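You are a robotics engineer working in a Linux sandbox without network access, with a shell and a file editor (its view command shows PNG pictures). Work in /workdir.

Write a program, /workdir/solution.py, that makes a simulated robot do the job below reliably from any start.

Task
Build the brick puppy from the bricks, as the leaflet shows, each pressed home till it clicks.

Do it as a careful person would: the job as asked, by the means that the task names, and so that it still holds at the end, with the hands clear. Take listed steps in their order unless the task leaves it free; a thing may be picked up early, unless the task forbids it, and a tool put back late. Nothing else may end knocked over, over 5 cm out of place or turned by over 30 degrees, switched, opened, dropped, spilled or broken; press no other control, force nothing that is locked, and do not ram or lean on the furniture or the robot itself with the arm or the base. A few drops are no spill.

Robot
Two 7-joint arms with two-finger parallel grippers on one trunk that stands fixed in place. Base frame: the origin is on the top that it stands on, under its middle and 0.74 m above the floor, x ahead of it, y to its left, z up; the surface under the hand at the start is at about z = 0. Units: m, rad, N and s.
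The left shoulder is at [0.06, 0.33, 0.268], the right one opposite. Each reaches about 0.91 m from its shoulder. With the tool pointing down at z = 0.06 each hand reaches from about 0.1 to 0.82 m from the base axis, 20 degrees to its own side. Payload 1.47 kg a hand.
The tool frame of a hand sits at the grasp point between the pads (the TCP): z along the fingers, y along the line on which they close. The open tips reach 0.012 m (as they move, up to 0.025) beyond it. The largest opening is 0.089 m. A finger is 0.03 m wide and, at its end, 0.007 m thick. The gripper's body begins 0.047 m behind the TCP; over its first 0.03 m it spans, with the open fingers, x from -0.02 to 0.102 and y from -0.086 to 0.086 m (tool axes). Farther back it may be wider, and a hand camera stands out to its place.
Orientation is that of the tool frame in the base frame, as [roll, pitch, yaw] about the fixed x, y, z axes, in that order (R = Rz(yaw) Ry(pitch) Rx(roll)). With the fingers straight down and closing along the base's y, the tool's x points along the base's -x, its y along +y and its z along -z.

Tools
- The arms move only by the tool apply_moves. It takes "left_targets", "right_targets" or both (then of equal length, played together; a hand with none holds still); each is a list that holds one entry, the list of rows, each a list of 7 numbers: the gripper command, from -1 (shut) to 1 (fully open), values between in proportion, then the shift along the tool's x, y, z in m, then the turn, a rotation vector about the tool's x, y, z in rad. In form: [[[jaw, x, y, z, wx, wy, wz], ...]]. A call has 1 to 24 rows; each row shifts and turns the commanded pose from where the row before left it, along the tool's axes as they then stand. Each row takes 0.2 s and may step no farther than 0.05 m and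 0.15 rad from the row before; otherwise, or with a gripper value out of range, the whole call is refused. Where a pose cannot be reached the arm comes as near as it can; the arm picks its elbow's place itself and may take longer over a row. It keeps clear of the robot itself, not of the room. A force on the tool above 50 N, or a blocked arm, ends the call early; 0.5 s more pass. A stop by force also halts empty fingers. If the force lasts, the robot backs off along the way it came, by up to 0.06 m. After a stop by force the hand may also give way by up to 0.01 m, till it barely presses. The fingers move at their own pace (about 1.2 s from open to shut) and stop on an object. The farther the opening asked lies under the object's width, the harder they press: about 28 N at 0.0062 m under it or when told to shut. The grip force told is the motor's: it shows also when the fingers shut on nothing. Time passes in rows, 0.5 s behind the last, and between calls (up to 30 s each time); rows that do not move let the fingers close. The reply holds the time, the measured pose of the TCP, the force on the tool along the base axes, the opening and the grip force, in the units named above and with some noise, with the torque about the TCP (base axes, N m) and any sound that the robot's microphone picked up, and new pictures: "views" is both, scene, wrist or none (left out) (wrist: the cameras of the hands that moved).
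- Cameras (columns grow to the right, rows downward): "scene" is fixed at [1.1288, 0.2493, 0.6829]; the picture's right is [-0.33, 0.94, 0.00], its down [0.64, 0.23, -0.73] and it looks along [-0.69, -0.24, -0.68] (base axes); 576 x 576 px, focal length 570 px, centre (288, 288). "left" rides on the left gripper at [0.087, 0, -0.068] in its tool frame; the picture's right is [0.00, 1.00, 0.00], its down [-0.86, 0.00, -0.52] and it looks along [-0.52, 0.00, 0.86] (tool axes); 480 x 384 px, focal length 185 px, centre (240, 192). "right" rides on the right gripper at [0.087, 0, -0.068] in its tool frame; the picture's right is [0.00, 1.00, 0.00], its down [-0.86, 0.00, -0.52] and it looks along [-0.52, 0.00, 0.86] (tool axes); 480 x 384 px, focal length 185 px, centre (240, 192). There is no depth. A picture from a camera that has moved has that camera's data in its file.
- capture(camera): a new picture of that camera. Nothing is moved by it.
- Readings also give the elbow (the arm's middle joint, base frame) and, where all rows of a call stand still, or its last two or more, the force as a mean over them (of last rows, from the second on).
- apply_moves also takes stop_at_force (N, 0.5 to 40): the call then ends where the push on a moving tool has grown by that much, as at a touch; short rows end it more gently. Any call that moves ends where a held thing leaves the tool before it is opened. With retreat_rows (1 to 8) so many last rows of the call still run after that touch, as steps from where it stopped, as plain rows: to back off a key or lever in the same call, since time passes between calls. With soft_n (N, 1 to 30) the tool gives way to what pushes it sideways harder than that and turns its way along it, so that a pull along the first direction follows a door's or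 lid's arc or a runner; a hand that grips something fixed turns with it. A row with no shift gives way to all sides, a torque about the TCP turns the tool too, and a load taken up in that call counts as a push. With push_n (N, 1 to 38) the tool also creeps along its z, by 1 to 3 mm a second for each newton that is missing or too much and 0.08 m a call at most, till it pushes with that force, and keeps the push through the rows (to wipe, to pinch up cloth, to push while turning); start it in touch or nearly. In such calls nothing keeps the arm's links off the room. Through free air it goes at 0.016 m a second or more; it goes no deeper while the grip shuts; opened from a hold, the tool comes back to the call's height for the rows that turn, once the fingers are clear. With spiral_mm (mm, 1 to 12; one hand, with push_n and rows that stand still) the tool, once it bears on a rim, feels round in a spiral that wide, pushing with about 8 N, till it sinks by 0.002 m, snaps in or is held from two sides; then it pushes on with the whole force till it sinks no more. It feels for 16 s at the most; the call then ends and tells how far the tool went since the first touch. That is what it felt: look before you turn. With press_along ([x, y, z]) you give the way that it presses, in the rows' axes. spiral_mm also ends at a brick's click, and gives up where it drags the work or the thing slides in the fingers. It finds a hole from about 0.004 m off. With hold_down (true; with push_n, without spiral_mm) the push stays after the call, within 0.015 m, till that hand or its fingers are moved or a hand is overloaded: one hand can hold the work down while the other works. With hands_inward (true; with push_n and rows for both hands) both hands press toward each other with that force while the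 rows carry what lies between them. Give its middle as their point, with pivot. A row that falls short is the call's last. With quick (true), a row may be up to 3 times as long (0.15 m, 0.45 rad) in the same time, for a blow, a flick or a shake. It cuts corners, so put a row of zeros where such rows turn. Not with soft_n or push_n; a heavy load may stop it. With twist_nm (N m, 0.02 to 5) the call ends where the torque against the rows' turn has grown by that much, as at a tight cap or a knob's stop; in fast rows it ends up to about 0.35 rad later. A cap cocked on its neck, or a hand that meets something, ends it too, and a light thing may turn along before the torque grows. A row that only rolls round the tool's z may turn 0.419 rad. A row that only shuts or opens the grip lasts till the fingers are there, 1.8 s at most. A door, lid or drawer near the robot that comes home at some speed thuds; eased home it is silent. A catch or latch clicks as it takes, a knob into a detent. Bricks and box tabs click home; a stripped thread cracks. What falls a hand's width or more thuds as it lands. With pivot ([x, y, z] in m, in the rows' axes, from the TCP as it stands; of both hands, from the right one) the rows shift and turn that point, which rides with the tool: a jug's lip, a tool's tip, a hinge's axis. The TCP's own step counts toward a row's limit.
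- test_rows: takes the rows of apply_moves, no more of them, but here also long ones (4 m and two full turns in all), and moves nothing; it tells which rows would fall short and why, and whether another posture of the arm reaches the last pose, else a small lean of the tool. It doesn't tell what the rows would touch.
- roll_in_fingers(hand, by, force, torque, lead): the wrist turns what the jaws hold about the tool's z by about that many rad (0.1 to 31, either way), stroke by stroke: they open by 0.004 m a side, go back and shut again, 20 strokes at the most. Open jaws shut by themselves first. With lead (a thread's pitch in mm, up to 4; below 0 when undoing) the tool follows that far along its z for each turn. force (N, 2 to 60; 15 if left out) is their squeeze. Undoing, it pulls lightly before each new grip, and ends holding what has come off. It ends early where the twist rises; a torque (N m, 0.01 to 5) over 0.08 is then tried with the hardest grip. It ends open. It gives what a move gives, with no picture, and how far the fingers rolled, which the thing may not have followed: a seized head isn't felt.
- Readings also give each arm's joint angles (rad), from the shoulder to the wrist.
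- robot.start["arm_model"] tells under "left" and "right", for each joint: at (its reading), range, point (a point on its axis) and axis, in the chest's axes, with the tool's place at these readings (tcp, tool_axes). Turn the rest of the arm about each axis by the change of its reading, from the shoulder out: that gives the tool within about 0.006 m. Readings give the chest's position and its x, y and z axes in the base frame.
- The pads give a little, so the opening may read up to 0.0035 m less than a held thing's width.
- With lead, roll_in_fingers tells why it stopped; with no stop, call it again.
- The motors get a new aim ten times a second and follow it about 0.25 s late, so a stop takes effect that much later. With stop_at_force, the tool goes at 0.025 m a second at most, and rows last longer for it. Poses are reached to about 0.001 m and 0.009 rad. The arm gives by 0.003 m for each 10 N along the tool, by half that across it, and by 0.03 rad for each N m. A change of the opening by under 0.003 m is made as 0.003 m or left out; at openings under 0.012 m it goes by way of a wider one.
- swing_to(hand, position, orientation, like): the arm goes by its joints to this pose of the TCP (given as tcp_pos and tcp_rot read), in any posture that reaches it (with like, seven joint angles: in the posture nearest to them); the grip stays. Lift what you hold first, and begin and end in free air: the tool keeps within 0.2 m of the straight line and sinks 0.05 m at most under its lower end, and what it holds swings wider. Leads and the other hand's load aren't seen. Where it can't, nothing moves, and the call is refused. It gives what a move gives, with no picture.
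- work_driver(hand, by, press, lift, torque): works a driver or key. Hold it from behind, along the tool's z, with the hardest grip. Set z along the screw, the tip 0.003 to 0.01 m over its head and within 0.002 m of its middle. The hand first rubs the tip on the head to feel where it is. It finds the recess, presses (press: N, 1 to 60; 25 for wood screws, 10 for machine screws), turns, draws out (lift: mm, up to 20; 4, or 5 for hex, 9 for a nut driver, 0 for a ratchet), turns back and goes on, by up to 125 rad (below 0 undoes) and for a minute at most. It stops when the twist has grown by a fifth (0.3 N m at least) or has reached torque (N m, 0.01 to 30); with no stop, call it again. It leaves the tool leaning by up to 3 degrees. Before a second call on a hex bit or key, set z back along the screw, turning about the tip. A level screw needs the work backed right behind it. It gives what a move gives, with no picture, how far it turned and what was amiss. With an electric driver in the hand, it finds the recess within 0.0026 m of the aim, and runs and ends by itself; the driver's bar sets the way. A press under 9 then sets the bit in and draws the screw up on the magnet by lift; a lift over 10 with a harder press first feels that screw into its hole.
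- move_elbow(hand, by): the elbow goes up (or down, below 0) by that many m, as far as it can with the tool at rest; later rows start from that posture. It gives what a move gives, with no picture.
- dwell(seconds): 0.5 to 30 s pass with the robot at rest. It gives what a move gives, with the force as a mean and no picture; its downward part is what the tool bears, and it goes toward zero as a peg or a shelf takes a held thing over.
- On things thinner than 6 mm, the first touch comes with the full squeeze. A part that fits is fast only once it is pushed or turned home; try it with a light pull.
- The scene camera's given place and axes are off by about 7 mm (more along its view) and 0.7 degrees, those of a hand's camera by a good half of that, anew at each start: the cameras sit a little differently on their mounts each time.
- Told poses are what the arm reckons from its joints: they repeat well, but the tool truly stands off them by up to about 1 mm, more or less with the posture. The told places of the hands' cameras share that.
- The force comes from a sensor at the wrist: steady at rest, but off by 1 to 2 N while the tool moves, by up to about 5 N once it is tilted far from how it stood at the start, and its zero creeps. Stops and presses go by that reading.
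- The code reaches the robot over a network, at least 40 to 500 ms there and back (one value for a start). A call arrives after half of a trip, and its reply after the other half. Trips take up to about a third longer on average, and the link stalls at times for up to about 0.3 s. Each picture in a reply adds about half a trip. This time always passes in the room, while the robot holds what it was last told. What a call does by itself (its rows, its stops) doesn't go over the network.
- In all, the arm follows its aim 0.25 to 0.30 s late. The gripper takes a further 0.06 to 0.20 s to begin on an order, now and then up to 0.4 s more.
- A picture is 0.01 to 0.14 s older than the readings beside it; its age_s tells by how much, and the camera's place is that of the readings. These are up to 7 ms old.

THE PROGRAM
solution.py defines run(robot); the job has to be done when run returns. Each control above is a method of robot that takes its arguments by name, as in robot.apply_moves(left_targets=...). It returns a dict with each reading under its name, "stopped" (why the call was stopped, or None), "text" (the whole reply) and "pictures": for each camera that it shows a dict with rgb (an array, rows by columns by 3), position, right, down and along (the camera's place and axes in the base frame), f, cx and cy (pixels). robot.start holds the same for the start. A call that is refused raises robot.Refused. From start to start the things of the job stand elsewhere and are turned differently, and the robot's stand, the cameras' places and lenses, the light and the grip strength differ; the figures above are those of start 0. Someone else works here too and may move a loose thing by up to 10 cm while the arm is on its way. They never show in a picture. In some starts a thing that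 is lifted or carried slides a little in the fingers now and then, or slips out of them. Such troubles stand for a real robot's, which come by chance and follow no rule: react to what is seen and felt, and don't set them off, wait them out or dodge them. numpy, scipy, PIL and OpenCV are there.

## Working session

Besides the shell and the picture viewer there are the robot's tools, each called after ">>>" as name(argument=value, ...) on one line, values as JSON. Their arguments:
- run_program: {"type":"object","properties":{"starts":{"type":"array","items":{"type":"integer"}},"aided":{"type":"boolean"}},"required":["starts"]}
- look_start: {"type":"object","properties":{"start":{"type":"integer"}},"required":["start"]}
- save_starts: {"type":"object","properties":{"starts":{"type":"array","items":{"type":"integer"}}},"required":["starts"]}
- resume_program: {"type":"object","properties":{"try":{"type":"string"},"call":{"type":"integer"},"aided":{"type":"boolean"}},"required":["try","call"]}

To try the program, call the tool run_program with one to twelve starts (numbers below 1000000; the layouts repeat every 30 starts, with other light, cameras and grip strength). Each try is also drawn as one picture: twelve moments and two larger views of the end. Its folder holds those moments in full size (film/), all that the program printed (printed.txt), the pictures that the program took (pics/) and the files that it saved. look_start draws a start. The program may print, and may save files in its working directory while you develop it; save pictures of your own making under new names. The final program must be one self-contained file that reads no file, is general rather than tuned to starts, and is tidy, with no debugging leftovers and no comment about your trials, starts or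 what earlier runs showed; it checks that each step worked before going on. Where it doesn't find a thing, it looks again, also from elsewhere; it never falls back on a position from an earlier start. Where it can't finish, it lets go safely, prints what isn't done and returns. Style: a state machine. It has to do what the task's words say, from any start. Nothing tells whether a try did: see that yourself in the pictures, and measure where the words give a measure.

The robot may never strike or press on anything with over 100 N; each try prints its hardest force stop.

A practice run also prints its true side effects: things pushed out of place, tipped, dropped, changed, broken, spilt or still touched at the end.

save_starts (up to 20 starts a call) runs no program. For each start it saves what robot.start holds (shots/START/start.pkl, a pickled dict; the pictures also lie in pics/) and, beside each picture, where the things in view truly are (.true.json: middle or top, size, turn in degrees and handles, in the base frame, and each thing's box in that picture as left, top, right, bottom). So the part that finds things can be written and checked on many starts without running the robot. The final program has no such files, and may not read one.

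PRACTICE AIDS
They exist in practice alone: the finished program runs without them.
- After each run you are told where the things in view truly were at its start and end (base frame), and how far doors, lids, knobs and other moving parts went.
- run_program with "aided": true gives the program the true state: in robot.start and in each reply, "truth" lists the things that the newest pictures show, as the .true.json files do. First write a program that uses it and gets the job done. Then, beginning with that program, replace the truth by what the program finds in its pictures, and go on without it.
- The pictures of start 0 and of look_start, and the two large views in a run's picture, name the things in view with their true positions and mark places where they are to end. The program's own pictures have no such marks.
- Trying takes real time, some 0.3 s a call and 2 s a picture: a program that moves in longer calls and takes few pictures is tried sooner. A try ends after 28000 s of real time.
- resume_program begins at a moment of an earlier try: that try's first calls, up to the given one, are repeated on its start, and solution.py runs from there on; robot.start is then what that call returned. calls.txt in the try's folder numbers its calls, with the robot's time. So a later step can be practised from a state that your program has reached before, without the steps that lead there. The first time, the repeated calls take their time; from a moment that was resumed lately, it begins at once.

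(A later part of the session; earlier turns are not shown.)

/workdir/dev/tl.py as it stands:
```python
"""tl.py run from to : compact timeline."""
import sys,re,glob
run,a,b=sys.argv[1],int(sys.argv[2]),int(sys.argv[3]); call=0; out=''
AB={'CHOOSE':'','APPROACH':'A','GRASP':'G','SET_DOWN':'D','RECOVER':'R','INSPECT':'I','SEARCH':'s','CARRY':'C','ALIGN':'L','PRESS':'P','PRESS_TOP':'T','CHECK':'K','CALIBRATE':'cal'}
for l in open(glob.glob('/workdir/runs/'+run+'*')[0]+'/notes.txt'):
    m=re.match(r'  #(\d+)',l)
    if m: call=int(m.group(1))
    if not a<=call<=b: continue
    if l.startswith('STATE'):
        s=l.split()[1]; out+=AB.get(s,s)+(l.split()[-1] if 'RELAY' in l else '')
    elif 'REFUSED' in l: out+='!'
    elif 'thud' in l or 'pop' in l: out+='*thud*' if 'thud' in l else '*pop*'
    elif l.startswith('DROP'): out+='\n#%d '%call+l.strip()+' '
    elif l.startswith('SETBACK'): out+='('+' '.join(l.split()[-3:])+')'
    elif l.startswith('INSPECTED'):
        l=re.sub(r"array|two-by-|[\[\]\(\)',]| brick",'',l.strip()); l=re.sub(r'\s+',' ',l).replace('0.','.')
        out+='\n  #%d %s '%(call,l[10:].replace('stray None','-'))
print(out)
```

>>> run_program(starts=[95,96,97,98,99,100,101,102,103,104], aided=true)

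```text
start 95: the program ran to its end; ended at 1414 s after 747 calls; force stops 0; side effects: none; picture: runs/018_start95/film.png
truly, at the start (base frame, m): green base plate middle [0.291, 0.042, 0.005], turned 89.0 degrees; white two-by-two brick middle [0.364, 0.447, 0.012], turned 74.0 degrees; white two-by-two brick middle [0.243, -0.181, 0.012], turned 34.0 degrees; orange two-by-two brick middle [0.242, -0.252, 0.012], turned 147.0 degrees; brown two-by-three brick middle [0.162, -0.268, 0.012], turned -154.0 degrees; brown two-by-three brick middle [0.32, -0.367, 0.012], turned -168.0 degrees; white two-by-two brick middle [0.178, 0.343, 0.012], turned 132.0 degrees; brown two-by-two brick middle [0.175, 0.011, 0.012], turned -49.0 degrees; brown two-by-two brick middle [0.279, 0.497, 0.012], turned 62.0 degrees; white two-by-two sloped brick middle [0.354, -0.295, 0.012], turned -158.0 degrees; red two-by-two building plate middle [0.392, 0.224, 0.005], turned 137.0 degrees; brown two-by-four brick middle [0.426, 0.147, 0.012], turned 91.0 degrees; black two-by-four brick middle [0.259, 0.353, 0.012], turned -140.0 degrees; beige two-by-two sloped brick middle [0.397, 0.013, 0.012], turned -120.0 degrees; brown two-by-two building tile middle [0.407, 0.341, 0.003], turned 91.0 degrees; leaflet middle [0.618, 0.023, 0.133], turned -105.0 degrees
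truly, at the end (base frame, m): green base plate middle [0.284, 0.041, 0.005], turned 89.0 degrees; white two-by-two brick middle [0.283, 0.025, 0.057], turned 0.0 degrees; white two-by-two brick middle [0.284, 0.057, 0.018], turned -91.0 degrees; orange two-by-two brick middle [0.284, 0.105, 0.018], turned -1.0 degrees; brown two-by-three brick middle [0.284, 0.049, 0.037], turned -90.0 degrees; brown two-by-three brick middle [0.283, 0.001, 0.037], turned 89.0 degrees; white two-by-two brick middle [0.283, -0.007, 0.018], turned -1.0 degrees; brown two-by-two brick middle [0.283, -0.007, 0.057], turned 0.0 degrees; white two-by-two sloped brick middle [0.283, -0.007, 0.076], turned 90.0 degrees; brown two-by-four brick middle [0.284, 0.057, 0.082], turned 90.0 degrees; black two-by-four brick middle [0.283, 0.04, 0.101], turned 180.0 degrees; beige two-by-two sloped brick middle [0.284, 0.072, 0.102], turned 90.0 degrees; brown two-by-two building tile middle [0.283, 0.04, 0.112], turned 0.0 degrees; leaflet middle [0.618, 0.023, 0.133], turned -105.0 degrees
#36 [0] the white 2x2 brick was not gripped squarely
#74 [0] the white 2x2 brick was not between the fingers
presses 11111111111111
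The puppy is built.
real 2146 s, cpu 293 s

start 96: the program ran to its end; ended at 1469 s after 757 calls; force stops 0; side effects: none; picture: runs/018_start96/film.png
truly, at the start (base frame, m): green base plate middle [0.312, -0.113, 0.005], turned 135.0 degrees; white two-by-two brick middle [0.227, 0.007, 0.012], turned -49.0 degrees; white two-by-two brick middle [0.395, -0.045, 0.012], turned 35.0 degrees; orange two-by-two brick middle [0.352, -0.26, 0.012], turned -126.0 degrees; brown two-by-three brick middle [0.312, 0.044, 0.012], turned -13.0 degrees; brown two-by-three brick middle [0.522, -0.109, 0.012], turned -20.0 degrees; white two-by-two brick middle [0.095, 0.21, 0.012], turned 106.0 degrees; brown two-by-two brick middle [0.514, -0.451, 0.012], turned 15.0 degrees; brown two-by-two brick middle [0.148, 0.096, 0.012], turned 18.0 degrees; white two-by-two sloped brick middle [0.402, -0.361, 0.012], turned -17.0 degrees; red two-by-two building plate middle [0.212, -0.178, 0.005], turned -99.0 degrees; brown two-by-four brick middle [-0.063, 0.156, 0.012], turned 26.0 degrees; black two-by-four brick middle [0.148, -0.051, 0.012], turned -92.0 degrees; beige two-by-two sloped brick middle [0.001, 0.094, 0.012], turned -36.0 degrees; brown two-by-two building tile middle [0.173, 0.029, 0.003], turned -165.0 degrees; leaflet middle [0.532, 0.16, 0.133], turned -52.0 degrees
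truly, at the end (base frame, m): green base plate middle [0.448, -0.218, 0.005], turned -45.0 degrees; white two-by-two brick middle [0.46, -0.229, 0.018], turned 135.0 degrees; white two-by-two brick middle [0.414, -0.184, 0.018], turned 135.0 degrees; orange two-by-two brick middle [0.494, -0.263, 0.018], turned 45.0 degrees; brown two-by-three brick middle [0.42, -0.19, 0.037], turned -45.0 degrees; brown two-by-three brick middle [0.454, -0.224, 0.037], turned -45.0 degrees; white two-by-two brick middle [0.437, -0.207, 0.057], turned -135.0 degrees; brown two-by-two brick middle [0.459, -0.229, 0.057], turned 45.0 degrees; brown two-by-two brick middle [0.414, -0.184, 0.057], turned -45.0 degrees; white two-by-two sloped brick middle [0.414, -0.184, 0.076], turned -45.0 degrees; red two-by-two building plate middle [0.459, -0.229, 0.069], turned 45.0 degrees; brown two-by-four brick middle [0.459, -0.229, 0.082], turned 135.0 degrees; black two-by-four brick middle [0.448, -0.217, 0.101], turned 45.0 degrees; beige two-by-two sloped brick middle [0.001, 0.094, 0.012], turned -36.0 degrees; brown two-by-two building tile middle [0.173, 0.029, 0.003], turned -165.0 degrees; leaflet middle [0.532, 0.16, 0.133], turned -52.0 degrees
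#315 [5] there was no way to the white 2x2 brick
#435 [5] something was in the way at the white 2x2 brick
#684 [11] the black 2x4 brick was not seen in its place
#703 [11] the black 2x4 brick could not be set down
#706 [11] the black 2x4 brick could not be set down
#709 [11] the black 2x4 brick could not be set down
#712 [11] the black 2x4 brick could not be set down
#715 [11] the black 2x4 brick could not be set down
#718 [11] the black 2x4 brick could not be set down
#721 [11] the black 2x4 brick could not be set down
#726 [11] the black 2x4 brick could not be set down
#733 [11] the black 2x4 brick could not be set down
#736 [11] the black 2x4 brick could not be set down
#739 [11] the black 2x4 brick could not be set down
#742 [11] the black 2x4 brick could not be set down
#745 [11] the black 2x4 brick could not be set down
#748 [11] the black 2x4 brick could not be set down
#751 [11] the black 2x4 brick could not be set down
#754 [11] the black 2x4 brick could not be set down
presses 11111111111100
Not done, as the black 2x4 brick could not be set down. Still to put on: black 2x4 brick (step 8), beige slope (step 8), brown tile (step 9).
real 2247 s, cpu 315 s

start 97: the program ran to its end; ended at 1049 s after 556 calls; force stops 0; side effects: none; picture: runs/018_start97/film.png
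truly, at the start (base frame, m): green base plate middle [0.425, 0.028, 0.005], turned 6.0 degrees; white two-by-two brick middle [0.669, -0.131, 0.012], turned 164.0 degrees; white two-by-two brick middle [0.212, 0.026, 0.012], turned -1.0 degrees; orange two-by-two brick middle [0.151, -0.018, 0.012], turned 72.0 degrees; brown two-by-three brick middle [0.139, 0.067, 0.012], turned -79.0 degrees; brown two-by-three brick middle [0.194, 0.259, 0.012], turned -84.0 degrees; white two-by-two brick middle [0.553, -0.168, 0.012], turned 61.0 degrees; brown two-by-two brick middle [0.579, 0.042, 0.012], turned 3.0 degrees; brown two-by-two brick middle [0.857, 0.02, 0.012], turned -150.0 degrees; white two-by-two sloped brick middle [0.257, -0.073, 0.012], turned -35.0 degrees; red two-by-two building plate middle [0.567, 0.15, 0.005], turned -128.0 degrees; brown two-by-four brick middle [0.581, 0.256, 0.012], turned 24.0 degrees; black two-by-four brick middle [0.832, 0.102, 0.012], turned -97.0 degrees; beige two-by-two sloped brick middle [0.421, -0.089, 0.012], turned -86.0 degrees; brown two-by-two building tile middle [0.506, 0.16, 0.003], turned 1.0 degrees; leaflet middle [0.403, -0.328, 0.133], turned -177.0 degrees
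truly, at the end (base frame, m): green base plate middle [0.418, 0.027, 0.005], turned 7.0 degrees; white two-by-two brick middle [0.434, 0.029, 0.018], turned -173.0 degrees; white two-by-two brick middle [0.371, 0.02, 0.018], turned -173.0 degrees; orange two-by-two brick middle [0.482, 0.035, 0.018], turned -173.0 degrees; brown two-by-three brick middle [0.379, 0.022, 0.037], turned -173.0 degrees; brown two-by-three brick middle [0.426, 0.028, 0.037], turned -173.0 degrees; white two-by-two brick middle [0.403, 0.025, 0.057], turned 7.0 degrees; brown two-by-two brick middle [0.371, 0.02, 0.057], turned 7.0 degrees; brown two-by-two brick middle [0.434, 0.029, 0.057], turned -173.0 degrees; white two-by-two sloped brick middle [0.371, 0.02, 0.076], turned 7.0 degrees; red two-by-two building plate middle [0.434, 0.029, 0.069], turned 97.0 degrees; brown two-by-four brick middle [0.434, 0.029, 0.082], turned 7.0 degrees; black two-by-four brick middle [0.418, 0.026, 0.101], turned 97.0 degrees; beige two-by-two sloped brick middle [0.45, 0.031, 0.101], turned 7.0 degrees; brown two-by-two building tile middle [0.418, 0.026, 0.112], turned 7.0 degrees; leaflet middle [0.403, -0.328, 0.133], turned -177.0 degrees
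#70 [1] the white 2x2 brick was not gripped squarely
presses 11111111111111
The puppy is built.
real 1640 s, cpu 160 s

start 98: the program ran to its end; ended at 932 s after 568 calls; force stops 0; side effects: none; picture: runs/018_start98/film.png
truly, at the start (base frame, m): green base plate middle [0.42, -0.023, 0.005], turned -9.0 degrees; white two-by-two brick middle [0.294, 0.154, 0.012], turned 102.0 degrees; white two-by-two brick middle [0.174, -0.35, 0.012], turned 179.0 degrees; orange two-by-two brick middle [0.433, -0.158, 0.012], turned 1.0 degrees; brown two-by-three brick middle [0.322, -0.177, 0.012], turned -73.0 degrees; brown two-by-three brick middle [0.269, -0.317, 0.012], turned -102.0 degrees; white two-by-two brick middle [0.519, 0.202, 0.012], turned -49.0 degrees; brown two-by-two brick middle [0.243, -0.165, 0.012], turned 131.0 degrees; brown two-by-two brick middle [0.104, 0.087, 0.012], turned -91.0 degrees; white two-by-two sloped brick middle [0.45, -0.285, 0.012], turned 70.0 degrees; red two-by-two building plate middle [0.191, 0.009, 0.005], turned 41.0 degrees; brown two-by-four brick middle [0.392, 0.11, 0.012], turned -115.0 degrees; black two-by-four brick middle [0.264, 0.044, 0.012], turned 27.0 degrees; beige two-by-two sloped brick middle [0.371, 0.197, 0.012], turned 165.0 degrees; brown two-by-two building tile middle [0.312, 0.215, 0.003], turned 14.0 degrees; leaflet middle [0.654, -0.05, 0.133], turned -90.0 degrees
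truly, at the end (base frame, m): green base plate middle [0.416, -0.027, 0.005], turned -9.0 degrees; white two-by-two brick middle [0.463, -0.034, 0.018], turned -9.0 degrees; white two-by-two brick middle [0.4, -0.024, 0.018], turned 81.0 degrees; orange two-by-two brick middle [0.352, -0.017, 0.018], turned -9.0 degrees; brown two-by-three brick middle [0.455, -0.033, 0.037], turned 171.0 degrees; brown two-by-three brick middle [0.408, -0.025, 0.037], turned -9.0 degrees; white two-by-two brick middle [0.431, -0.029, 0.057], turned -9.0 degrees; brown two-by-two brick middle [0.463, -0.034, 0.057], turned 171.0 degrees; brown two-by-two brick middle [0.4, -0.024, 0.057], turned 81.0 degrees; white two-by-two sloped brick middle [0.463, -0.034, 0.076], turned 171.0 degrees; red two-by-two building plate middle [0.4, -0.024, 0.069], turned 171.0 degrees; brown two-by-four brick middle [0.4, -0.024, 0.082], turned 171.0 degrees; black two-by-four brick middle [0.416, -0.027, 0.101], turned 81.0 degrees; beige two-by-two sloped brick middle [0.384, -0.022, 0.101], turned 171.0 degrees; brown two-by-two building tile middle [0.416, -0.027, 0.112], turned -99.0 degrees; leaflet middle [0.654, -0.05, 0.133], turned -90.0 degrees
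#177 [4] there was no way to the brown 2x3 brick
presses 11111111111111
The puppy is built.
real 1539 s, cpu 132 s

start 99: the program ran to its end; ended at 1055 s after 630 calls; force stops 0; side effects: none; picture: runs/018_start99/film.png
truly, at the start (base frame, m): green base plate middle [0.562, -0.2, 0.005], turned 51.0 degrees; white two-by-two brick middle [0.199, -0.072, 0.012], turned -111.0 degrees; white two-by-two brick middle [0.338, -0.064, 0.012], turned -101.0 degrees; orange two-by-two brick middle [0.527, -0.381, 0.012], turned 45.0 degrees; brown two-by-three brick middle [0.232, -0.201, 0.012], turned -13.0 degrees; brown two-by-three brick middle [0.43, -0.304, 0.012], turned -36.0 degrees; white two-by-two brick middle [0.42, 0.056, 0.012], turned 163.0 degrees; brown two-by-two brick middle [0.412, -0.202, 0.012], turned 143.0 degrees; brown two-by-two brick middle [0.072, -0.111, 0.012], turned 78.0 degrees; white two-by-two sloped brick middle [0.284, -0.14, 0.012], turned -113.0 degrees; red two-by-two building plate middle [0.177, 0.077, 0.005], turned -123.0 degrees; brown two-by-four brick middle [0.277, 0.034, 0.012], turned -50.0 degrees; black two-by-four brick middle [0.046, 0.077, 0.012], turned 159.0 degrees; beige two-by-two sloped brick middle [0.499, -0.082, 0.012], turned 35.0 degrees; brown two-by-two building tile middle [0.434, -0.141, 0.003], turned -39.0 degrees; leaflet middle [0.628, 0.055, 0.133], turned -45.0 degrees
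truly, at the end (base frame, m): green base plate middle [0.56, -0.2, 0.005], turned 51.0 degrees; white two-by-two brick middle [0.55, -0.213, 0.057], turned -39.0 degrees; white two-by-two brick middle [0.57, -0.188, 0.018], turned 51.0 degrees; orange two-by-two brick middle [0.601, -0.151, 0.018], turned 51.0 degrees; brown two-by-three brick middle [0.565, -0.194, 0.037], turned -129.0 degrees; brown two-by-three brick middle [0.535, -0.231, 0.037], turned 51.0 degrees; white two-by-two brick middle [0.53, -0.237, 0.018], turned -39.0 degrees; brown two-by-two brick middle [0.53, -0.237, 0.057], turned 141.0 degrees; brown two-by-two brick middle [0.57, -0.188, 0.057], turned 141.0 degrees; white two-by-two sloped brick middle [0.53, -0.237, 0.076], turned 51.0 degrees; red two-by-two building plate middle [0.57, -0.188, 0.069], turned -39.0 degrees; brown two-by-four brick middle [0.57, -0.188, 0.082], turned -129.0 degrees; black two-by-four brick middle [0.56, -0.2, 0.101], turned 141.0 degrees; beige two-by-two sloped brick middle [0.58, -0.176, 0.101], turned 51.0 degrees; brown two-by-two building tile middle [0.56, -0.2, 0.112], turned -39.0 degrees; leaflet middle [0.628, 0.055, 0.133], turned -45.0 degrees
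presses 11111111111111
The puppy is built.
real 1755 s, cpu 164 s

start 100: the program ran to its end; ended at 1632 s after 786 calls; force stops 0; side effects: none; picture: runs/018_start100/film.png
truly, at the start (base frame, m): green base plate middle [0.294, -0.084, 0.005], turned 138.0 degrees; white two-by-two brick middle [0.027, -0.223, 0.012], turned -150.0 degrees; white two-by-two brick middle [0.338, -0.455, 0.012], turned 176.0 degrees; orange two-by-two brick middle [0.392, -0.261, 0.012], turned -129.0 degrees; brown two-by-three brick middle [0.498, -0.496, 0.012], turned -179.0 degrees; brown two-by-three brick middle [0.36, -0.342, 0.012], turned -179.0 degrees; white two-by-two brick middle [0.372, 0.0, 0.012], turned -36.0 degrees; brown two-by-two brick middle [0.447, -0.02, 0.012], turned 166.0 degrees; brown two-by-two brick middle [0.111, 0.2, 0.012], turned 18.0 degrees; white two-by-two sloped brick middle [0.564, -0.13, 0.012], turned 17.0 degrees; red two-by-two building plate middle [-0.091, 0.114, 0.005], turned -165.0 degrees; brown two-by-four brick middle [0.09, -0.179, 0.012], turned 149.0 degrees; black two-by-four brick middle [0.181, -0.147, 0.012], turned 61.0 degrees; beige two-by-two sloped brick middle [0.127, -0.046, 0.012], turned 153.0 degrees; brown two-by-two building tile middle [0.009, 0.095, 0.003], turned -128.0 degrees; leaflet middle [0.629, 0.046, 0.133], turned -50.0 degrees
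truly, at the end (base frame, m): green base plate middle [0.294, -0.08, 0.005], turned 139.0 degrees; white two-by-two brick middle [0.306, -0.091, 0.057], turned 50.0 degrees; orange two-by-two brick middle [0.245, -0.039, 0.018], turned -131.0 degrees; brown two-by-three brick middle [0.324, -0.106, 0.037], turned -41.0 degrees; white two-by-two brick middle [0.33, -0.111, 0.018], turned -131.0 degrees; brown two-by-two brick middle [0.33, -0.111, 0.057], turned 139.0 degrees; white two-by-two sloped brick middle [0.33, -0.111, 0.076], turned 139.0 degrees; brown two-by-four brick middle [0.282, -0.07, 0.082], turned -40.0 degrees; black two-by-four brick middle [0.294, -0.081, 0.101], turned 50.0 degrees; beige two-by-two sloped brick middle [0.27, -0.06, 0.102], turned 140.0 degrees; brown two-by-two building tile middle [0.294, -0.081, 0.112], turned -130.0 degrees; leaflet middle [0.629, 0.046, 0.133], turned -50.0 degrees
#285 [4] the brown 2x3 brick did not get to its place
#385 [5] the white 2x2 brick slid in the fingers, or its place was not seen
#531 [8] the white slope slid in the fingers, or its place was not seen
presses 11111111111111
The puppy is built.
real 2427 s, cpu 361 s

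start 101: the program ran to its end; ended at 928 s after 541 calls; force stops 0; side effects: none; picture: runs/018_start101/film.png
truly, at the start (base frame, m): green base plate middle [0.22, -0.107, 0.005], turned -175.0 degrees; white two-by-two brick middle [0.689, 0.245, 0.012], turned 47.0 degrees; white two-by-two brick middle [0.049, -0.152, 0.012], turned 131.0 degrees; orange two-by-two brick middle [0.381, 0.039, 0.012], turned -30.0 degrees; brown two-by-three brick middle [0.404, 0.126, 0.012], turned 112.0 degrees; brown two-by-three brick middle [0.161, 0.031, 0.012], turned -175.0 degrees; white two-by-two brick middle [0.583, 0.049, 0.012], turned 0.0 degrees; brown two-by-two brick middle [0.386, 0.192, 0.012], turned 34.0 degrees; brown two-by-two brick middle [0.55, 0.268, 0.012], turned 31.0 degrees; white two-by-two sloped brick middle [0.201, 0.095, 0.012], turned 21.0 degrees; red two-by-two building plate middle [0.458, -0.003, 0.005], turned -19.0 degrees; brown two-by-four brick middle [0.637, -0.069, 0.012], turned 161.0 degrees; black two-by-four brick middle [0.784, -0.004, 0.012], turned -100.0 degrees; beige two-by-two sloped brick middle [0.649, 0.071, 0.012], turned 98.0 degrees; brown two-by-two building tile middle [0.385, -0.039, 0.003], turned -120.0 degrees; leaflet middle [0.437, -0.326, 0.133], turned -176.0 degrees
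truly, at the end (base frame, m): green base plate middle [0.215, -0.101, 0.005], turned -173.0 degrees; white two-by-two brick middle [0.231, -0.099, 0.018], turned -173.0 degrees; white two-by-two brick middle [0.199, -0.103, 0.057], turned 7.0 degrees; orange two-by-two brick middle [0.279, -0.093, 0.018], turned -83.0 degrees; brown two-by-three brick middle [0.176, -0.106, 0.037], turned -173.0 degrees; brown two-by-three brick middle [0.223, -0.1, 0.037], turned 7.0 degrees; white two-by-two brick middle [0.168, -0.107, 0.018], turned -173.0 degrees; brown two-by-two brick middle [0.231, -0.099, 0.057], turned 97.0 degrees; brown two-by-two brick middle [0.168, -0.107, 0.057], turned 7.0 degrees; white two-by-two sloped brick middle [0.168, -0.107, 0.076], turned 7.0 degrees; brown two-by-four brick middle [0.231, -0.099, 0.082], turned 7.0 degrees; black two-by-four brick middle [0.215, -0.101, 0.101], turned 97.0 degrees; beige two-by-two sloped brick middle [0.247, -0.097, 0.102], turned 7.0 degrees; brown two-by-two building tile middle [0.215, -0.101, 0.112], turned -173.0 degrees; leaflet middle [0.437, -0.326, 0.133], turned -176.0 degrees
#250 [7] the brown 2x2 brick did not get to its place
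presses 11111111211211
The puppy is built.
real 1452 s, cpu 130 s

start 102: the program ran to its end; ended at 1087 s after 580 calls; force stops 0; side effects: none; picture: runs/018_start102/film.png
truly, at the start (base frame, m): green base plate middle [0.328, -0.075, 0.005], turned 93.0 degrees; white two-by-two brick middle [0.376, 0.229, 0.012], turned 128.0 degrees; white two-by-two brick middle [0.212, -0.514, 0.012], turned -100.0 degrees; orange two-by-two brick middle [0.16, -0.21, 0.012], turned -117.0 degrees; brown two-by-three brick middle [0.19, -0.108, 0.012], turned 133.0 degrees; brown two-by-three brick middle [0.423, -0.351, 0.012], turned 148.0 degrees; white two-by-two brick middle [0.425, 0.057, 0.012], turned 2.0 degrees; brown two-by-two brick middle [0.433, -0.235, 0.012], turned 90.0 degrees; brown two-by-two brick middle [0.295, 0.083, 0.012], turned 98.0 degrees; white two-by-two sloped brick middle [0.363, -0.561, 0.012], turned -15.0 degrees; red two-by-two building plate middle [0.311, -0.319, 0.005], turned 85.0 degrees; brown two-by-four brick middle [0.452, 0.152, 0.012], turned -16.0 degrees; black two-by-four brick middle [0.181, 0.228, 0.012], turned 81.0 degrees; beige two-by-two sloped brick middle [0.15, -0.042, 0.012], turned -63.0 degrees; brown two-by-two building tile middle [0.205, 0.146, 0.003], turned 115.0 degrees; leaflet middle [0.624, -0.214, 0.133], turned -87.0 degrees
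truly, at the end (base frame, m): green base plate middle [0.329, -0.074, 0.005], turned 93.0 degrees; white two-by-two brick middle [0.331, -0.122, 0.018], turned 3.0 degrees; white two-by-two brick middle [0.33, -0.09, 0.057], turned -177.0 degrees; orange two-by-two brick middle [0.325, -0.01, 0.018], turned 93.0 degrees; brown two-by-three brick middle [0.328, -0.066, 0.037], turned -87.0 degrees; brown two-by-three brick middle [0.331, -0.114, 0.037], turned -87.0 degrees; white two-by-two brick middle [0.328, -0.058, 0.018], turned -177.0 degrees; brown two-by-two brick middle [0.331, -0.122, 0.057], turned 93.0 degrees; brown two-by-two brick middle [0.328, -0.058, 0.057], turned -87.0 degrees; white two-by-two sloped brick middle [0.331, -0.122, 0.076], turned 93.0 degrees; brown two-by-four brick middle [0.328, -0.058, 0.082], turned -87.0 degrees; black two-by-four brick middle [0.329, -0.074, 0.101], turned -177.0 degrees; beige two-by-two sloped brick middle [0.327, -0.043, 0.102], turned 93.0 degrees; brown two-by-two building tile middle [0.329, -0.075, 0.112], turned 93.0 degrees; leaflet middle [0.624, -0.214, 0.133], turned -87.0 degrees
#137 [2] the orange 2x2 brick did not get to its place
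presses 11111111111111
The puppy is built.
real 1638 s, cpu 157 s

start 103: the program ran to its end; ended at 1220 s after 698 calls; force stops 0; side effects: none; picture: runs/018_start103/film.png
truly, at the start (base frame, m): green base plate middle [0.544, -0.13, 0.005], turned -131.0 degrees; white two-by-two brick middle [0.864, -0.005, 0.012], turned 153.0 degrees; white two-by-two brick middle [0.14, 0.128, 0.012], turned 75.0 degrees; orange two-by-two brick middle [0.452, 0.121, 0.012], turned 53.0 degrees; brown two-by-three brick middle [0.401, 0.043, 0.012], turned 169.0 degrees; brown two-by-three brick middle [0.282, -0.142, 0.012], turned 88.0 degrees; white two-by-two brick middle [0.746, 0.175, 0.012], turned -111.0 degrees; brown two-by-two brick middle [0.375, -0.056, 0.012], turned 141.0 degrees; brown two-by-two brick middle [0.582, 0.093, 0.012], turned -1.0 degrees; white two-by-two sloped brick middle [0.216, -0.046, 0.012], turned 93.0 degrees; red two-by-two building plate middle [0.758, -0.153, 0.005], turned 151.0 degrees; brown two-by-four brick middle [0.708, -0.041, 0.012], turned 5.0 degrees; black two-by-four brick middle [0.835, 0.119, 0.012], turned 73.0 degrees; beige two-by-two sloped brick middle [0.703, 0.068, 0.012], turned -67.0 degrees; brown two-by-two building tile middle [0.795, -0.077, 0.003], turned 54.0 degrees; leaflet middle [0.456, -0.349, 0.133], turned 179.0 degrees
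truly, at the end (base frame, m): green base plate middle [0.538, -0.131, 0.005], turned -129.0 degrees; white two-by-two brick middle [0.528, -0.144, 0.057], turned 141.0 degrees; white two-by-two brick middle [0.548, -0.119, 0.018], turned 141.0 degrees; orange two-by-two brick middle [0.578, -0.082, 0.018], turned -39.0 degrees; brown two-by-three brick middle [0.513, -0.163, 0.037], turned -129.0 degrees; brown two-by-three brick middle [0.543, -0.125, 0.037], turned -129.0 degrees; white two-by-two brick middle [0.508, -0.169, 0.018], turned 51.0 degrees; brown two-by-two brick middle [0.508, -0.169, 0.057], turned 141.0 degrees; brown two-by-two brick middle [0.548, -0.119, 0.057], turned 141.0 degrees; white two-by-two sloped brick middle [0.508, -0.169, 0.076], turned 51.0 degrees; brown two-by-four brick middle [0.548, -0.119, 0.082], turned -129.0 degrees; black two-by-four brick middle [0.538, -0.131, 0.101], turned -39.0 degrees; beige two-by-two sloped brick middle [0.558, -0.107, 0.102], turned 51.0 degrees; brown two-by-two building tile middle [0.538, -0.131, 0.112], turned -39.0 degrees; leaflet middle [0.456, -0.349, 0.133], turned 179.0 degrees
#35 [0] the white 2x2 brick was not gripped squarely
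presses 11121112111111
The puppy is built, but 1 of its parts were not heard to click.
real 1873 s, cpu 172 s

start 104: the program ran to its end; ended at 989 s after 581 calls; force stops 0; side effects: none; picture: runs/018_start104/film.png
truly, at the start (base frame, m): green base plate middle [0.376, -0.15, 0.005], turned 138.0 degrees; white two-by-two brick middle [0.366, -0.324, 0.012], turned 119.0 degrees; white two-by-two brick middle [0.25, -0.302, 0.012], turned 6.0 degrees; orange two-by-two brick middle [0.473, -0.272, 0.012], turned -40.0 degrees; brown two-by-three brick middle [0.432, -0.395, 0.012], turned 56.0 degrees; brown two-by-three brick middle [0.563, -0.502, 0.012], turned -122.0 degrees; white two-by-two brick middle [0.237, -0.002, 0.012], turned 90.0 degrees; brown two-by-two brick middle [0.462, -0.093, 0.012], turned 104.0 degrees; brown two-by-two brick middle [0.171, -0.092, 0.012], turned 62.0 degrees; white two-by-two sloped brick middle [0.496, -0.452, 0.012], turned -159.0 degrees; red two-by-two building plate middle [0.023, 0.131, 0.005], turned 23.0 degrees; brown two-by-four brick middle [0.119, 0.033, 0.012], turned 63.0 degrees; black two-by-four brick middle [0.29, 0.054, 0.012], turned 70.0 degrees; beige two-by-two sloped brick middle [0.264, -0.226, 0.012], turned -129.0 degrees; brown two-by-two building tile middle [0.401, -0.032, 0.003], turned -87.0 degrees; leaflet middle [0.61, -0.037, 0.133], turned -45.0 degrees
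truly, at the end (base frame, m): green base plate middle [0.371, -0.151, 0.005], turned 137.0 degrees; white two-by-two brick middle [0.407, -0.183, 0.018], turned 137.0 degrees; white two-by-two brick middle [0.383, -0.162, 0.057], turned 137.0 degrees; orange two-by-two brick middle [0.324, -0.107, 0.018], turned -43.0 degrees; brown two-by-three brick middle [0.401, -0.178, 0.037], turned -43.0 degrees; brown two-by-three brick middle [0.366, -0.145, 0.037], turned 137.0 degrees; white two-by-two brick middle [0.36, -0.14, 0.018], turned -43.0 degrees; brown two-by-two brick middle [0.407, -0.183, 0.057], turned 47.0 degrees; brown two-by-two brick middle [0.36, -0.14, 0.057], turned -133.0 degrees; white two-by-two sloped brick middle [0.407, -0.183, 0.076], turned 137.0 degrees; brown two-by-four brick middle [0.36, -0.14, 0.082], turned 137.0 degrees; black two-by-four brick middle [0.371, -0.151, 0.101], turned 47.0 degrees; beige two-by-two sloped brick middle [0.348, -0.129, 0.101], turned 137.0 degrees; brown two-by-two building tile middle [0.371, -0.151, 0.112], turned -133.0 degrees; leaflet middle [0.61, -0.037, 0.133], turned -45.0 degrees
presses 11111111111141
The puppy is built.
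real 1555 s, cpu 113 s
```

```bash
cd /workdir; python dev/tl.py 018_start96 0 730 | cut -c1-250; grep -n "DRAG" -A12 runs/018_start96/notes.txt | cut -c1-170 | head -30; grep "find_plate (a" runs/018_start96/notes.txt | awk 'NR%12==1' | cut -c1-90
```

```text
SURVEYcalAGCLPKAGCLPKAGCLPKAGCLPKAGCLPKsssssssssssssssssssssAI
  #286 4 white 2x2 .095 .211 . - true  AI
  #304 4 white 2x2 .095 .211 . - true  A!!!!(white 2x2 brick)RI
  #332 4 white 2x2 .127 .201 .127 - true  AI
  #353 4 white 2x2 .095 .211 . - true  AI
  #373 4 white 2x2 .095 .211 . - true  AI
  #393 4 white 2x2 .095 .211 . - true  AI
  #413 4 white 2x2 .095 .211 . - true  AAAAAG1.00(white 2x2 brick)RI
  #448 4 white 2x2 .108 .214 .074 - true  AAG0.85DRI
  #478 4 white 2x2 .324 .044 .035 - true  AGCLPKcalAGCLPKAGCLPKAGCLPKAGCLPKAGCLPKAGCLPK(in its place)RI
  #693 4 black 2x4 .284 -.08 .173 stray .312 -.109 .1 -135 2 true  AG0.00D*pop*(be set down)RD(be set down)RD(be set down)RD(be set down)RD(be set down)RD(be set down)RD(be set down)RD*pop*(be set down)RD
SAW find_plate (array([ 0.3091, -0.1108,  0.0022]), np.float64(2.3627))
SAW find_plate (array([ 0.3115, -0.1125, -0.0002]), np.float64(2.3682))
SAW find_plate (array([ 0.3122, -0.1128, -0.0002]), np.float64(2.3553))
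SAW find_plate (array([ 0.3128, -0.1135, -0.0001]), np.float64(2.3548))
SAW find_plate (array([ 0.3142, -0.113 ,  0.    ]), np.float64(2.3534))
SAW find_plate (array([ 0.3129, -0.112 , -0.0001]), np.float64(2.345))
SAW find_plate (array([ 0.3127, -0.1125, -0.0002]), np.float64(2.3556))
SAW find_plate (array([ 0.3121, -0.1124, -0.0001]), np.float64(2.3473))
SAW find_plate (array([ 0.3116, -0.1091,  0.    ]), np.float64(2.3408))
SAW find_plate (array([ 0.3117, -0.1079,  0.0001]), np.float64(2.3408))
```

```bash
cd /workdir && awk '/#660 /,/#706 /' runs/018_start96/notes.txt | cut -c1-210 | grep -v "SAW scan"
```

```text
  #660 swing left 1285.7  [0.3126, -0.1087, 0.2075] F [0.2, -0.8, -0.4] w 0.0314 
  #661 swing left 1286.7  [0.3125, -0.1084, 0.1672] F [0.1, -0.6, -0.6] w 0.0314 
  #662 apply left 1287.5  [0.3125, -0.1083, 0.1675] F [0.2, -0.7, -0.2] w 0.0314 
SAW held [-0.01 -0.03 -0.  ]
SAW find_plate (array([ 0.3114, -0.1087,  0.0002]), np.float64(2.3405))
STATE ALIGN 11 black 2x4 brick cpu 286 
  #663 apply left 1288.9  [0.3119, -0.1093, 0.155] F [0.0, -0.6, -0.4] w 0.0314 
  #664 apply left 1290.5 {'stop_at_force': 5} [0.3122, -0.1088, 0.1321] F [0.4, -0.8, -0.1] w 0.0314 
  #665 apply left 1291.4  [0.3123, -0.1089, 0.1323] F [0.4, -0.7, -0.2] w 0.0314 
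SAW held [-0.11 -0.09  0.  ]
SAW find_plate (array([ 0.3115, -0.1088,  0.0001]), np.float64(2.3412))
STATE PRESS 11 black 2x4 brick cpu 286 
GOAL 11 0 [ 0.3119 -0.1092  0.123 ] yaw -2.3674
  #666 apply left 1294.2 {'stop_at_force': 3} [0.3121, -0.109, 0.1261] F [0.5, -0.7, 0.3] w 0.0314 ["stopped in row 9 (left hand): the force on the tool changed by as much as was asked; the commanded pose now l
  #667 apply left 1295.5  [0.3122, -0.1087, 0.1259] F [-0.2, -0.6, 4.3] w 0.0314 
  #668 apply left 1296.8  [0.3122, -0.1088, 0.1255] F [0.0, 0.1, 8.5] w 0.0314 
  #669 apply left 1298.1  [0.3122, -0.1086, 0.1245] F [0.6, -1.6, 9.9] w 0.0314 
  #670 apply left 1299.3  [0.3123, -0.1086, 0.1228] F [0.1, -0.8, 12.9] w 0.0314 
  #671 apply left 1300.6  [0.3123, -0.1087, 0.1227] F [0.5, -0.4, 15.9] w 0.0314 
  #672 apply left 1301.7  [0.3123, -0.1087, 0.1224] F [0.0, -1.1, 16.9] w 0.0314 
  #673 apply left 1302.6  [0.3123, -0.1087, 0.1223] F [1.1, -1.6, 17.7] w 0.0314 ['heard: click']
  #674 apply left 1304.9  [0.3128, -0.1092, 0.1223] F [0.4, -0.5, 0.1] w 0.0314 
STATE CHECK 11 black 2x4 brick cpu 286 
  #675 apply left 1305.8  [0.3128, -0.1092, 0.1224] F [0.4, -0.6, -0.2] w 0.0314 
SAW held [-0.29 -0.17 -0.  ]
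SAW find_plate (array([ 0.3111, -0.1082,  0.0001]), np.float64(2.341))
BIAS 11 left [ 0.38  1.24 -0.81] [-1.  1. -1.]
  #676 apply left 1307.6  [0.3127, -0.1094, 0.1223] F [0.3, -0.5, -0.4] w 0.0455 
  #677 apply left 1308.9  [0.3126, -0.1084, 0.1767] F [0.3, -0.7, -0.4] w 0.0455 
  #678 apply left 1309.7  [0.3127, -0.1087, 0.1765] F [0.4, -0.8, -0.2] w 0.0455 
SAW find_plate (array([ 0.3112, -0.1083,  0.0001]), np.float64(2.3411))
SAW confirm False
  #679 swing left 1311.0  [0.3393, -0.0803, 0.1539] F [0.2, -0.7, -0.4] w 0.0455 
  #680 apply left 1311.9  [0.3394, -0.08, 0.1537] F [0.2, -0.7, -0.1] w 0.0455 
SAW find_plate (array([ 0.3113, -0.1082, -0.0001]), np.float64(2.3413))
SAW confirm False
  #681 swing left 1313.9  [0.3116, -0.0687, 0.1937] F [0.3, -1.2, -0.5] w 0.0455 
  #682 apply left 1314.8  [0.3118, -0.0684, 0.1936] F [0.3, -0.9, -0.2] w 0.0455 
SAW find_plate (array([ 0.3117, -0.1082, -0.0001]), np.float64(2.3405))
SAW confirm False
  #683 swing left 1316.9  [0.2832, -0.0799, 0.1732] F [0.5, -0.9, -0.3] w 0.0455 
  #684 apply left 1317.8  [0.2835, -0.0798, 0.1734] F [0.5, -0.9, -0.3] w 0.0455 
SAW find_plate (array([ 0.3115, -0.1081, -0.0001]), np.float64(2.3408))
SAW confirm False
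SETBACK the black 2x4 brick was not seen in its place
STATE RECOVER 11 black 2x4 brick cpu 287 
  #685 apply left 1318.9  [0.2831, -0.0792, 0.1842] F [0.4, -0.8, -0.4] w 0.0455 
STATE INSPECT 11 black 2x4 brick cpu 287 
  #686 swing left 1322.9  [0.3203, -0.0944, 0.159] F [0.3, -0.8, -0.1] w 0.0455 
  #687 apply left 1323.8  [0.3202, -0.0947, 0.1589] F [0.1, -0.7, -0.2] w 0.0455 
  #688 swing left 1326.5  [0.2984, -0.0429, 0.159] F [0.3, -0.8, -0.3] w 0.0455 
  #689 apply left 1327.4  [0.2986, -0.0428, 0.159] F [0.4, -0.8, -0.2] w 0.0455 
  #690 swing left 1330.3  [0.2466, -0.0644, 0.1588] F [0.5, -0.8, -0.2] w 0.0455 
  #691 apply left 1331.1  [0.2469, -0.0644, 0.1589] F [0.3, -0.9, -0.1] w 0.0455 
  #692 swing left 1333.9  [0.2688, -0.1171, 0.1592] F [0.4, -1.0, 0.0] w 0.0455 
  #693 apply left 1334.7  [0.2687, -0.117, 0.1592] F [0.4, -0.9, -0.1] w 0.0455 
SAW find_plate (array([ 0.3113, -0.1082,  0.0001]), np.float64(2.3406))
SAW find_plate (array([ 0.3116, -0.1083, -0.    ]), np.float64(2.3408))
SAW find_plate (array([ 0.3118, -0.1082,  0.0001]), np.float64(2.3405))
SAW find_plate (array([ 0.3117, -0.1079,  0.0001]), np.float64(2.3408))
SAW find_plate (array([ 0.3113, -0.1082,  0.0001]), np.float64(2.3406))
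SAW find_plate (array([ 0.3116, -0.1083, -0.    ]), np.float64(2.3408))
SAW find_plate (array([ 0.3118, -0.1082,  0.0001]), np.float64(2.3405))
SAW find_plate (array([ 0.3117, -0.1079,  0.0001]), np.float64(2.3408))
INSPECTED 4 black 2x4 brick [ 0.284 -0.08   0.173] stray (array([ 0.312, -0.109,  0.1  ]), -135, 2) true []
STATE CHOOSE 11 black 2x4 brick cpu 309 
STATE APPROACH 11 black 2x4 brick cpu 312 
  #694 apply left 1360.8  [0.2687, -0.117, 0.1591] F [0.3, -1.0, 0.1] w 0.0777 
  #695 swing left 1364.0  [0.3121, -0.109, 0.1861] F [0.1, -0.5, -0.1] w 0.0777 
STATE GRASP 11 black 2x4 brick cpu 312 RELAY lean 0.00
  #696 apply left 1366.1 {'stop_at_force': 6} [0.3118, -0.1096, 0.1526] F [0.3, -1.0, 0.0] w 0.0777 
  #697 apply left 1368.2 {'stop_at_force': 6} [0.3114, -0.1091, 0.1198] F [0.4, -0.9, 0.0] w 0.0777 
  #698 apply left 1369.0  [0.3125, -0.1096, 0.1166] F [0.5, -0.9, 0.1] w 0.0777 
  #699 apply left 1370.7  [0.3125, -0.1097, 0.1169] F [0.4, -0.9, 0.3] w 0.0636 
  #700 apply left 1372.0  [0.3123, -0.1091, 0.1668] F [0.5, -0.9, -1.7] w 0.0636 
STATE SET_DOWN 11 black 2x4 brick cpu 312 
  #701 swing left 1373.0  [0.3121, -0.1094, 0.2068] F [0.4, -1.1, -1.7] w 0.0636 
  #702 swing left 1375.4  [0.3306, 0.0505, 0.0737] F [1.3, -1.3, 2.6] w 0.0633 ['heard: pop, click']
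  #703 apply left 1376.5 {'stop_at_force': 4} [0.3302, 0.0508, 0.0737] F [-0.3, -0.3, 1.3] w 0.0633 ["stopped in row 2 (left hand): the force on the tool changed by as much as was asked; the commanded pose now 
SETBACK the black 2x4 brick could not be set down
STATE RECOVER 11 black 2x4 brick cpu 312 
  #704 apply left 1378.3  [0.3296, 0.0508, 0.1835] F [0.6, -0.7, -1.9] w 0.0636 
STATE SET_DOWN 11 black 2x4 brick cpu 312 
  #705 swing left 1380.2  [0.3303, 0.05, 0.0737] F [0.7, -1.3, 0.3] w 0.0636 
  #706 apply left 1381.2 {'stop_at_force': 4} [0.3299, 0.0505, 0.0736] F [-0.1, -0.4, 0.9] w 0.0636 ["stopped in row 2 (left hand): the force on the tool changed by as much as was asked; the commanded pose now 
```

```bash
cd /workdir && awk '/#305 /,/#316 /' runs/018_start96/notes.txt | cut -c1-260 | grep -v "SAW"; awk '/#414 /,/#437 /' runs/018_start96/notes.txt | cut -c1-200 | grep -v "SAW find"; awk '/#165 /,/#180 /' runs/018_start98/notes.txt | cut -c1-260 | grep -v "SAW"
```

```text
  #305 apply left 564.6  [0.2342, 0.2275, 0.2196] F [0.0, -0.2, -0.6] w 0.0455 
  #306 REFUSED swing_to it found no way there; nothing moved
  #307 swing left 566.0  [0.2188, 0.2173, 0.2073] F [0.4, -0.1, -0.5] w 0.0455 
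  #308 swing left 567.2  [0.2007, 0.2079, 0.1915] F [0.1, -0.2, -0.6] w 0.0455 
  #309 swing left 568.6  [0.1788, 0.2013, 0.1711] F [0.2, -0.7, -1.0] w 0.0455 
  #310 swing left 569.8  [0.155, 0.1987, 0.1501] F [0.0, -0.6, -0.9] w 0.0455 
  #311 swing left 571.1  [0.1271, 0.2006, 0.1272] F [0.0, -1.0, -0.7] w 0.0455 
  #312 REFUSED swing_to it found no way there; nothing moved
  #313 swing right 572.4  [0.2999, -0.2286, 0.348] F [0.2, -0.1, 0.4] w 0.0888 
  #314 REFUSED swing_to it found no way there; nothing moved
  #315 REFUSED swing_to it found no way there; nothing moved
SETBACK there was no way to the white 2x2 brick
STATE RECOVER 5 white 2x2 brick cpu 111 
  #316 apply left 573.5  [0.1271, 0.201, 0.139] F [-0.2, -1.3, -1.0] w 0.0455 
  #414 apply left 824.4  [0.2249, 0.2632, 0.2198] F [0.0, 0.0, -0.2] w 0.0455 
  #415 swing left 827.3  [0.1734, 0.2399, 0.1453] F [0.3, -0.6, 0.3] w 0.0455 
  #416 swing left 830.2  [0.1073, 0.2148, 0.1038] F [0.5, -1.2, 0.5] w 0.0455 
  #417 apply left 831.1  [0.1076, 0.2147, 0.1039] F [0.5, -1.1, 0.8] w 0.0455 
SAW scan [('brown 2x4 brick', -0.063, 0.157, 0.0), ('brown tile', 0.173, 0.03, 0.0), ('white 2x2 brick', 0.095, 0.211, 0.0), ('black 2x4 brick', 0.166, -0.032, 0.0)]
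STATE CHOOSE 5 white 2x2 brick cpu 205 
STATE APPROACH 5 white 2x2 brick cpu 207 
  #418 apply left 837.6  [0.1076, 0.2147, 0.1039] F [0.5, -1.2, 0.7] w 0.0507 
  #419 swing left 839.2  [0.1037, 0.212, 0.2647] F [0.1, -1.0, 0.2] w 0.0507 
  #420 swing left 840.7  [0.1034, 0.2128, 0.1047] F [0.0, -1.1, 0.6] w 0.0507 
  #421 apply left 841.5  [0.1035, 0.2127, 0.1048] F [0.1, -1.3, 0.6] w 0.0507 
SAW scan [('brown 2x4 brick', -0.062, 0.156, 0.0), ('brown tile', 0.174, 0.03, 0.0), ('white 2x2 brick', 0.096, 0.211, 0.0)]
STATE CHOOSE 5 white 2x2 brick cpu 210 
STATE APPROACH 5 white 2x2 brick cpu 212 
  #422 apply left 847.6  [0.1036, 0.2127, 0.1048] F [0.2, -1.4, 0.6] w 0.0455 
  #423 swing left 849.1  [0.1038, 0.2127, 0.2648] F [0.2, -1.3, 0.3] w 0.0455 
  #424 swing left 850.6  [0.1081, 0.215, 0.1037] F [0.0, -1.2, 0.4] w 0.0455 
  #425 apply left 851.5  [0.1081, 0.2149, 0.1038] F [0.4, -1.1, 0.7] w 0.0455 
SAW scan [('brown 2x4 brick', -0.062, 0.157, 0.0), ('brown tile', 0.173, 0.031, 0.0), ('white 2x2 brick', 0.096, 0.212, 0.0), ('black 2x4 brick', 0.166, -0.032, 0.0)]
STATE CHOOSE 5 white 2x2 brick cpu 215 
STATE APPROACH 5 white 2x2 brick cpu 216 
  #426 apply left 857.5  [0.1081, 0.2149, 0.1038] F [0.3, -1.2, 0.7] w 0.0507 
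  #427 swing left 859.0  [0.1039, 0.2123, 0.2655] F [0.1, -1.2, 0.1] w 0.0507 
  #428 swing left 860.5  [0.1041, 0.2127, 0.1055] F [0.1, -1.2, 0.5] w 0.0507 
  #429 apply left 861.3  [0.1041, 0.2126, 0.1055] F [0.1, -1.1, 0.5] w 0.0507 
SAW scan [('brown 2x4 brick', -0.062, 0.156, 0.0), ('brown tile', 0.174, 0.03, 0.0), ('white 2x2 brick', 0.096, 0.211, 0.0)]
STATE CHOOSE 5 white 2x2 brick cpu 219 
STATE APPROACH 5 white 2x2 brick cpu 221 
  #430 apply left 867.3  [0.1042, 0.2126, 0.1055] F [0.0, -1.2, 0.5] w 0.0455 
  #431 swing left 868.6  [0.1039, 0.2127, 0.195] F [0.2, -1.1, 0.0] w 0.0455 
  #432 swing left 870.1  [0.1077, 0.2147, 0.1035] F [0.1, -1.4, 0.9] w 0.0455 
  #433 apply left 870.9  [0.1078, 0.2147, 0.1036] F [0.1, -1.3, 0.6] w 0.0455 
SAW scan [('brown 2x4 brick', -0.062, 0.157, 0.0), ('brown tile', 0.174, 0.03, 0.0), ('white 2x2 brick', 0.096, 0.211, 0.0)]
STATE GRASP 5 white 2x2 brick cpu 224 RELAY lean 1.00
  #434 apply left 875.6 {'stop_at_force': 6} [0.1077, 0.2145, 0.074] F [0.2, -1.3, 0.5] w 0.0455 
  #435 apply left 876.5 {'stop_at_force': 6} [0.1077, 0.2145, 0.0741] F [0.2, -1.3, 0.5] w 0.0455 
SETBACK something was in the way at the white 2x2 brick
STATE RECOVER 5 white 2x2 brick cpu 224 
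  #436 apply left 878.0  [0.1077, 0.2139, 0.139] F [0.4, -1.4, 0.4] w 0.0455 
STATE INSPECT 5 white 2x2 brick cpu 224 
  #437 swing left 881.9  [0.1082, 0.2084, 0.1812] F [-0.1, -1.0, -0.1] w 0.0455 
  #165 apply right 333.4  [0.4596, -0.0288, 0.0578] F [0.2, 0.4, -0.3] w 0.0455 
  #166 apply right 334.6  [0.4597, -0.0289, 0.1132] F [-0.2, 0.5, -0.2] w 0.0455 
  #167 apply right 335.4  [0.4598, -0.0289, 0.1131] F [-0.2, 0.5, 0.0] w 0.0455 
STATE CHOOSE 4 brown 2x3 brick cpu 79 
STATE APPROACH 4 brown 2x3 brick cpu 79 
  #168 swing right 337.1  [0.398, -0.1161, 0.1689] F [0.0, 0.5, -0.5] w 0.0455 
  #169 swing right 338.3  [0.3318, -0.2054, 0.1575] F [-0.2, 0.1, -0.4] w 0.0455 
  #170 REFUSED swing_to it found no way there; nothing moved
  #171 swing right 339.4  [0.3189, -0.2248, 0.149] F [0.0, 0.1, 0.1] w 0.0455 
  #172 swing right 340.3  [0.3071, -0.245, 0.1384] F [0.1, 0.0, 0.4] w 0.0455 
  #173 swing right 341.2  [0.2949, -0.2681, 0.1268] F [-0.2, 0.2, 0.0] w 0.0455 
  #174 swing right 342.2  [0.282, -0.2922, 0.1151] F [-0.1, -0.2, 0.1] w 0.0455 
  #175 REFUSED swing_to it found no way there; nothing moved
  #176 REFUSED swing_to it found no way there; nothing moved
  #177 REFUSED swing_to it found no way there; nothing moved
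SETBACK there was no way to the brown 2x3 brick
STATE RECOVER 4 brown 2x3 brick cpu 79 
  #178 apply right 343.5  [0.2817, -0.2913, 0.1388] F [-0.2, 0.5, -0.6] w 0.0455 
STATE INSPECT 4 brown 2x3 brick cpu 79 
  #179 swing right 345.2  [0.3419, -0.3347, 0.3054] F [-0.1, 0.6, -0.3] w 0.0455 
  #180 swing right 346.8  [0.3072, -0.4996, 0.448] F [0.2, 0.1, -0.3] w 0.0455 
```

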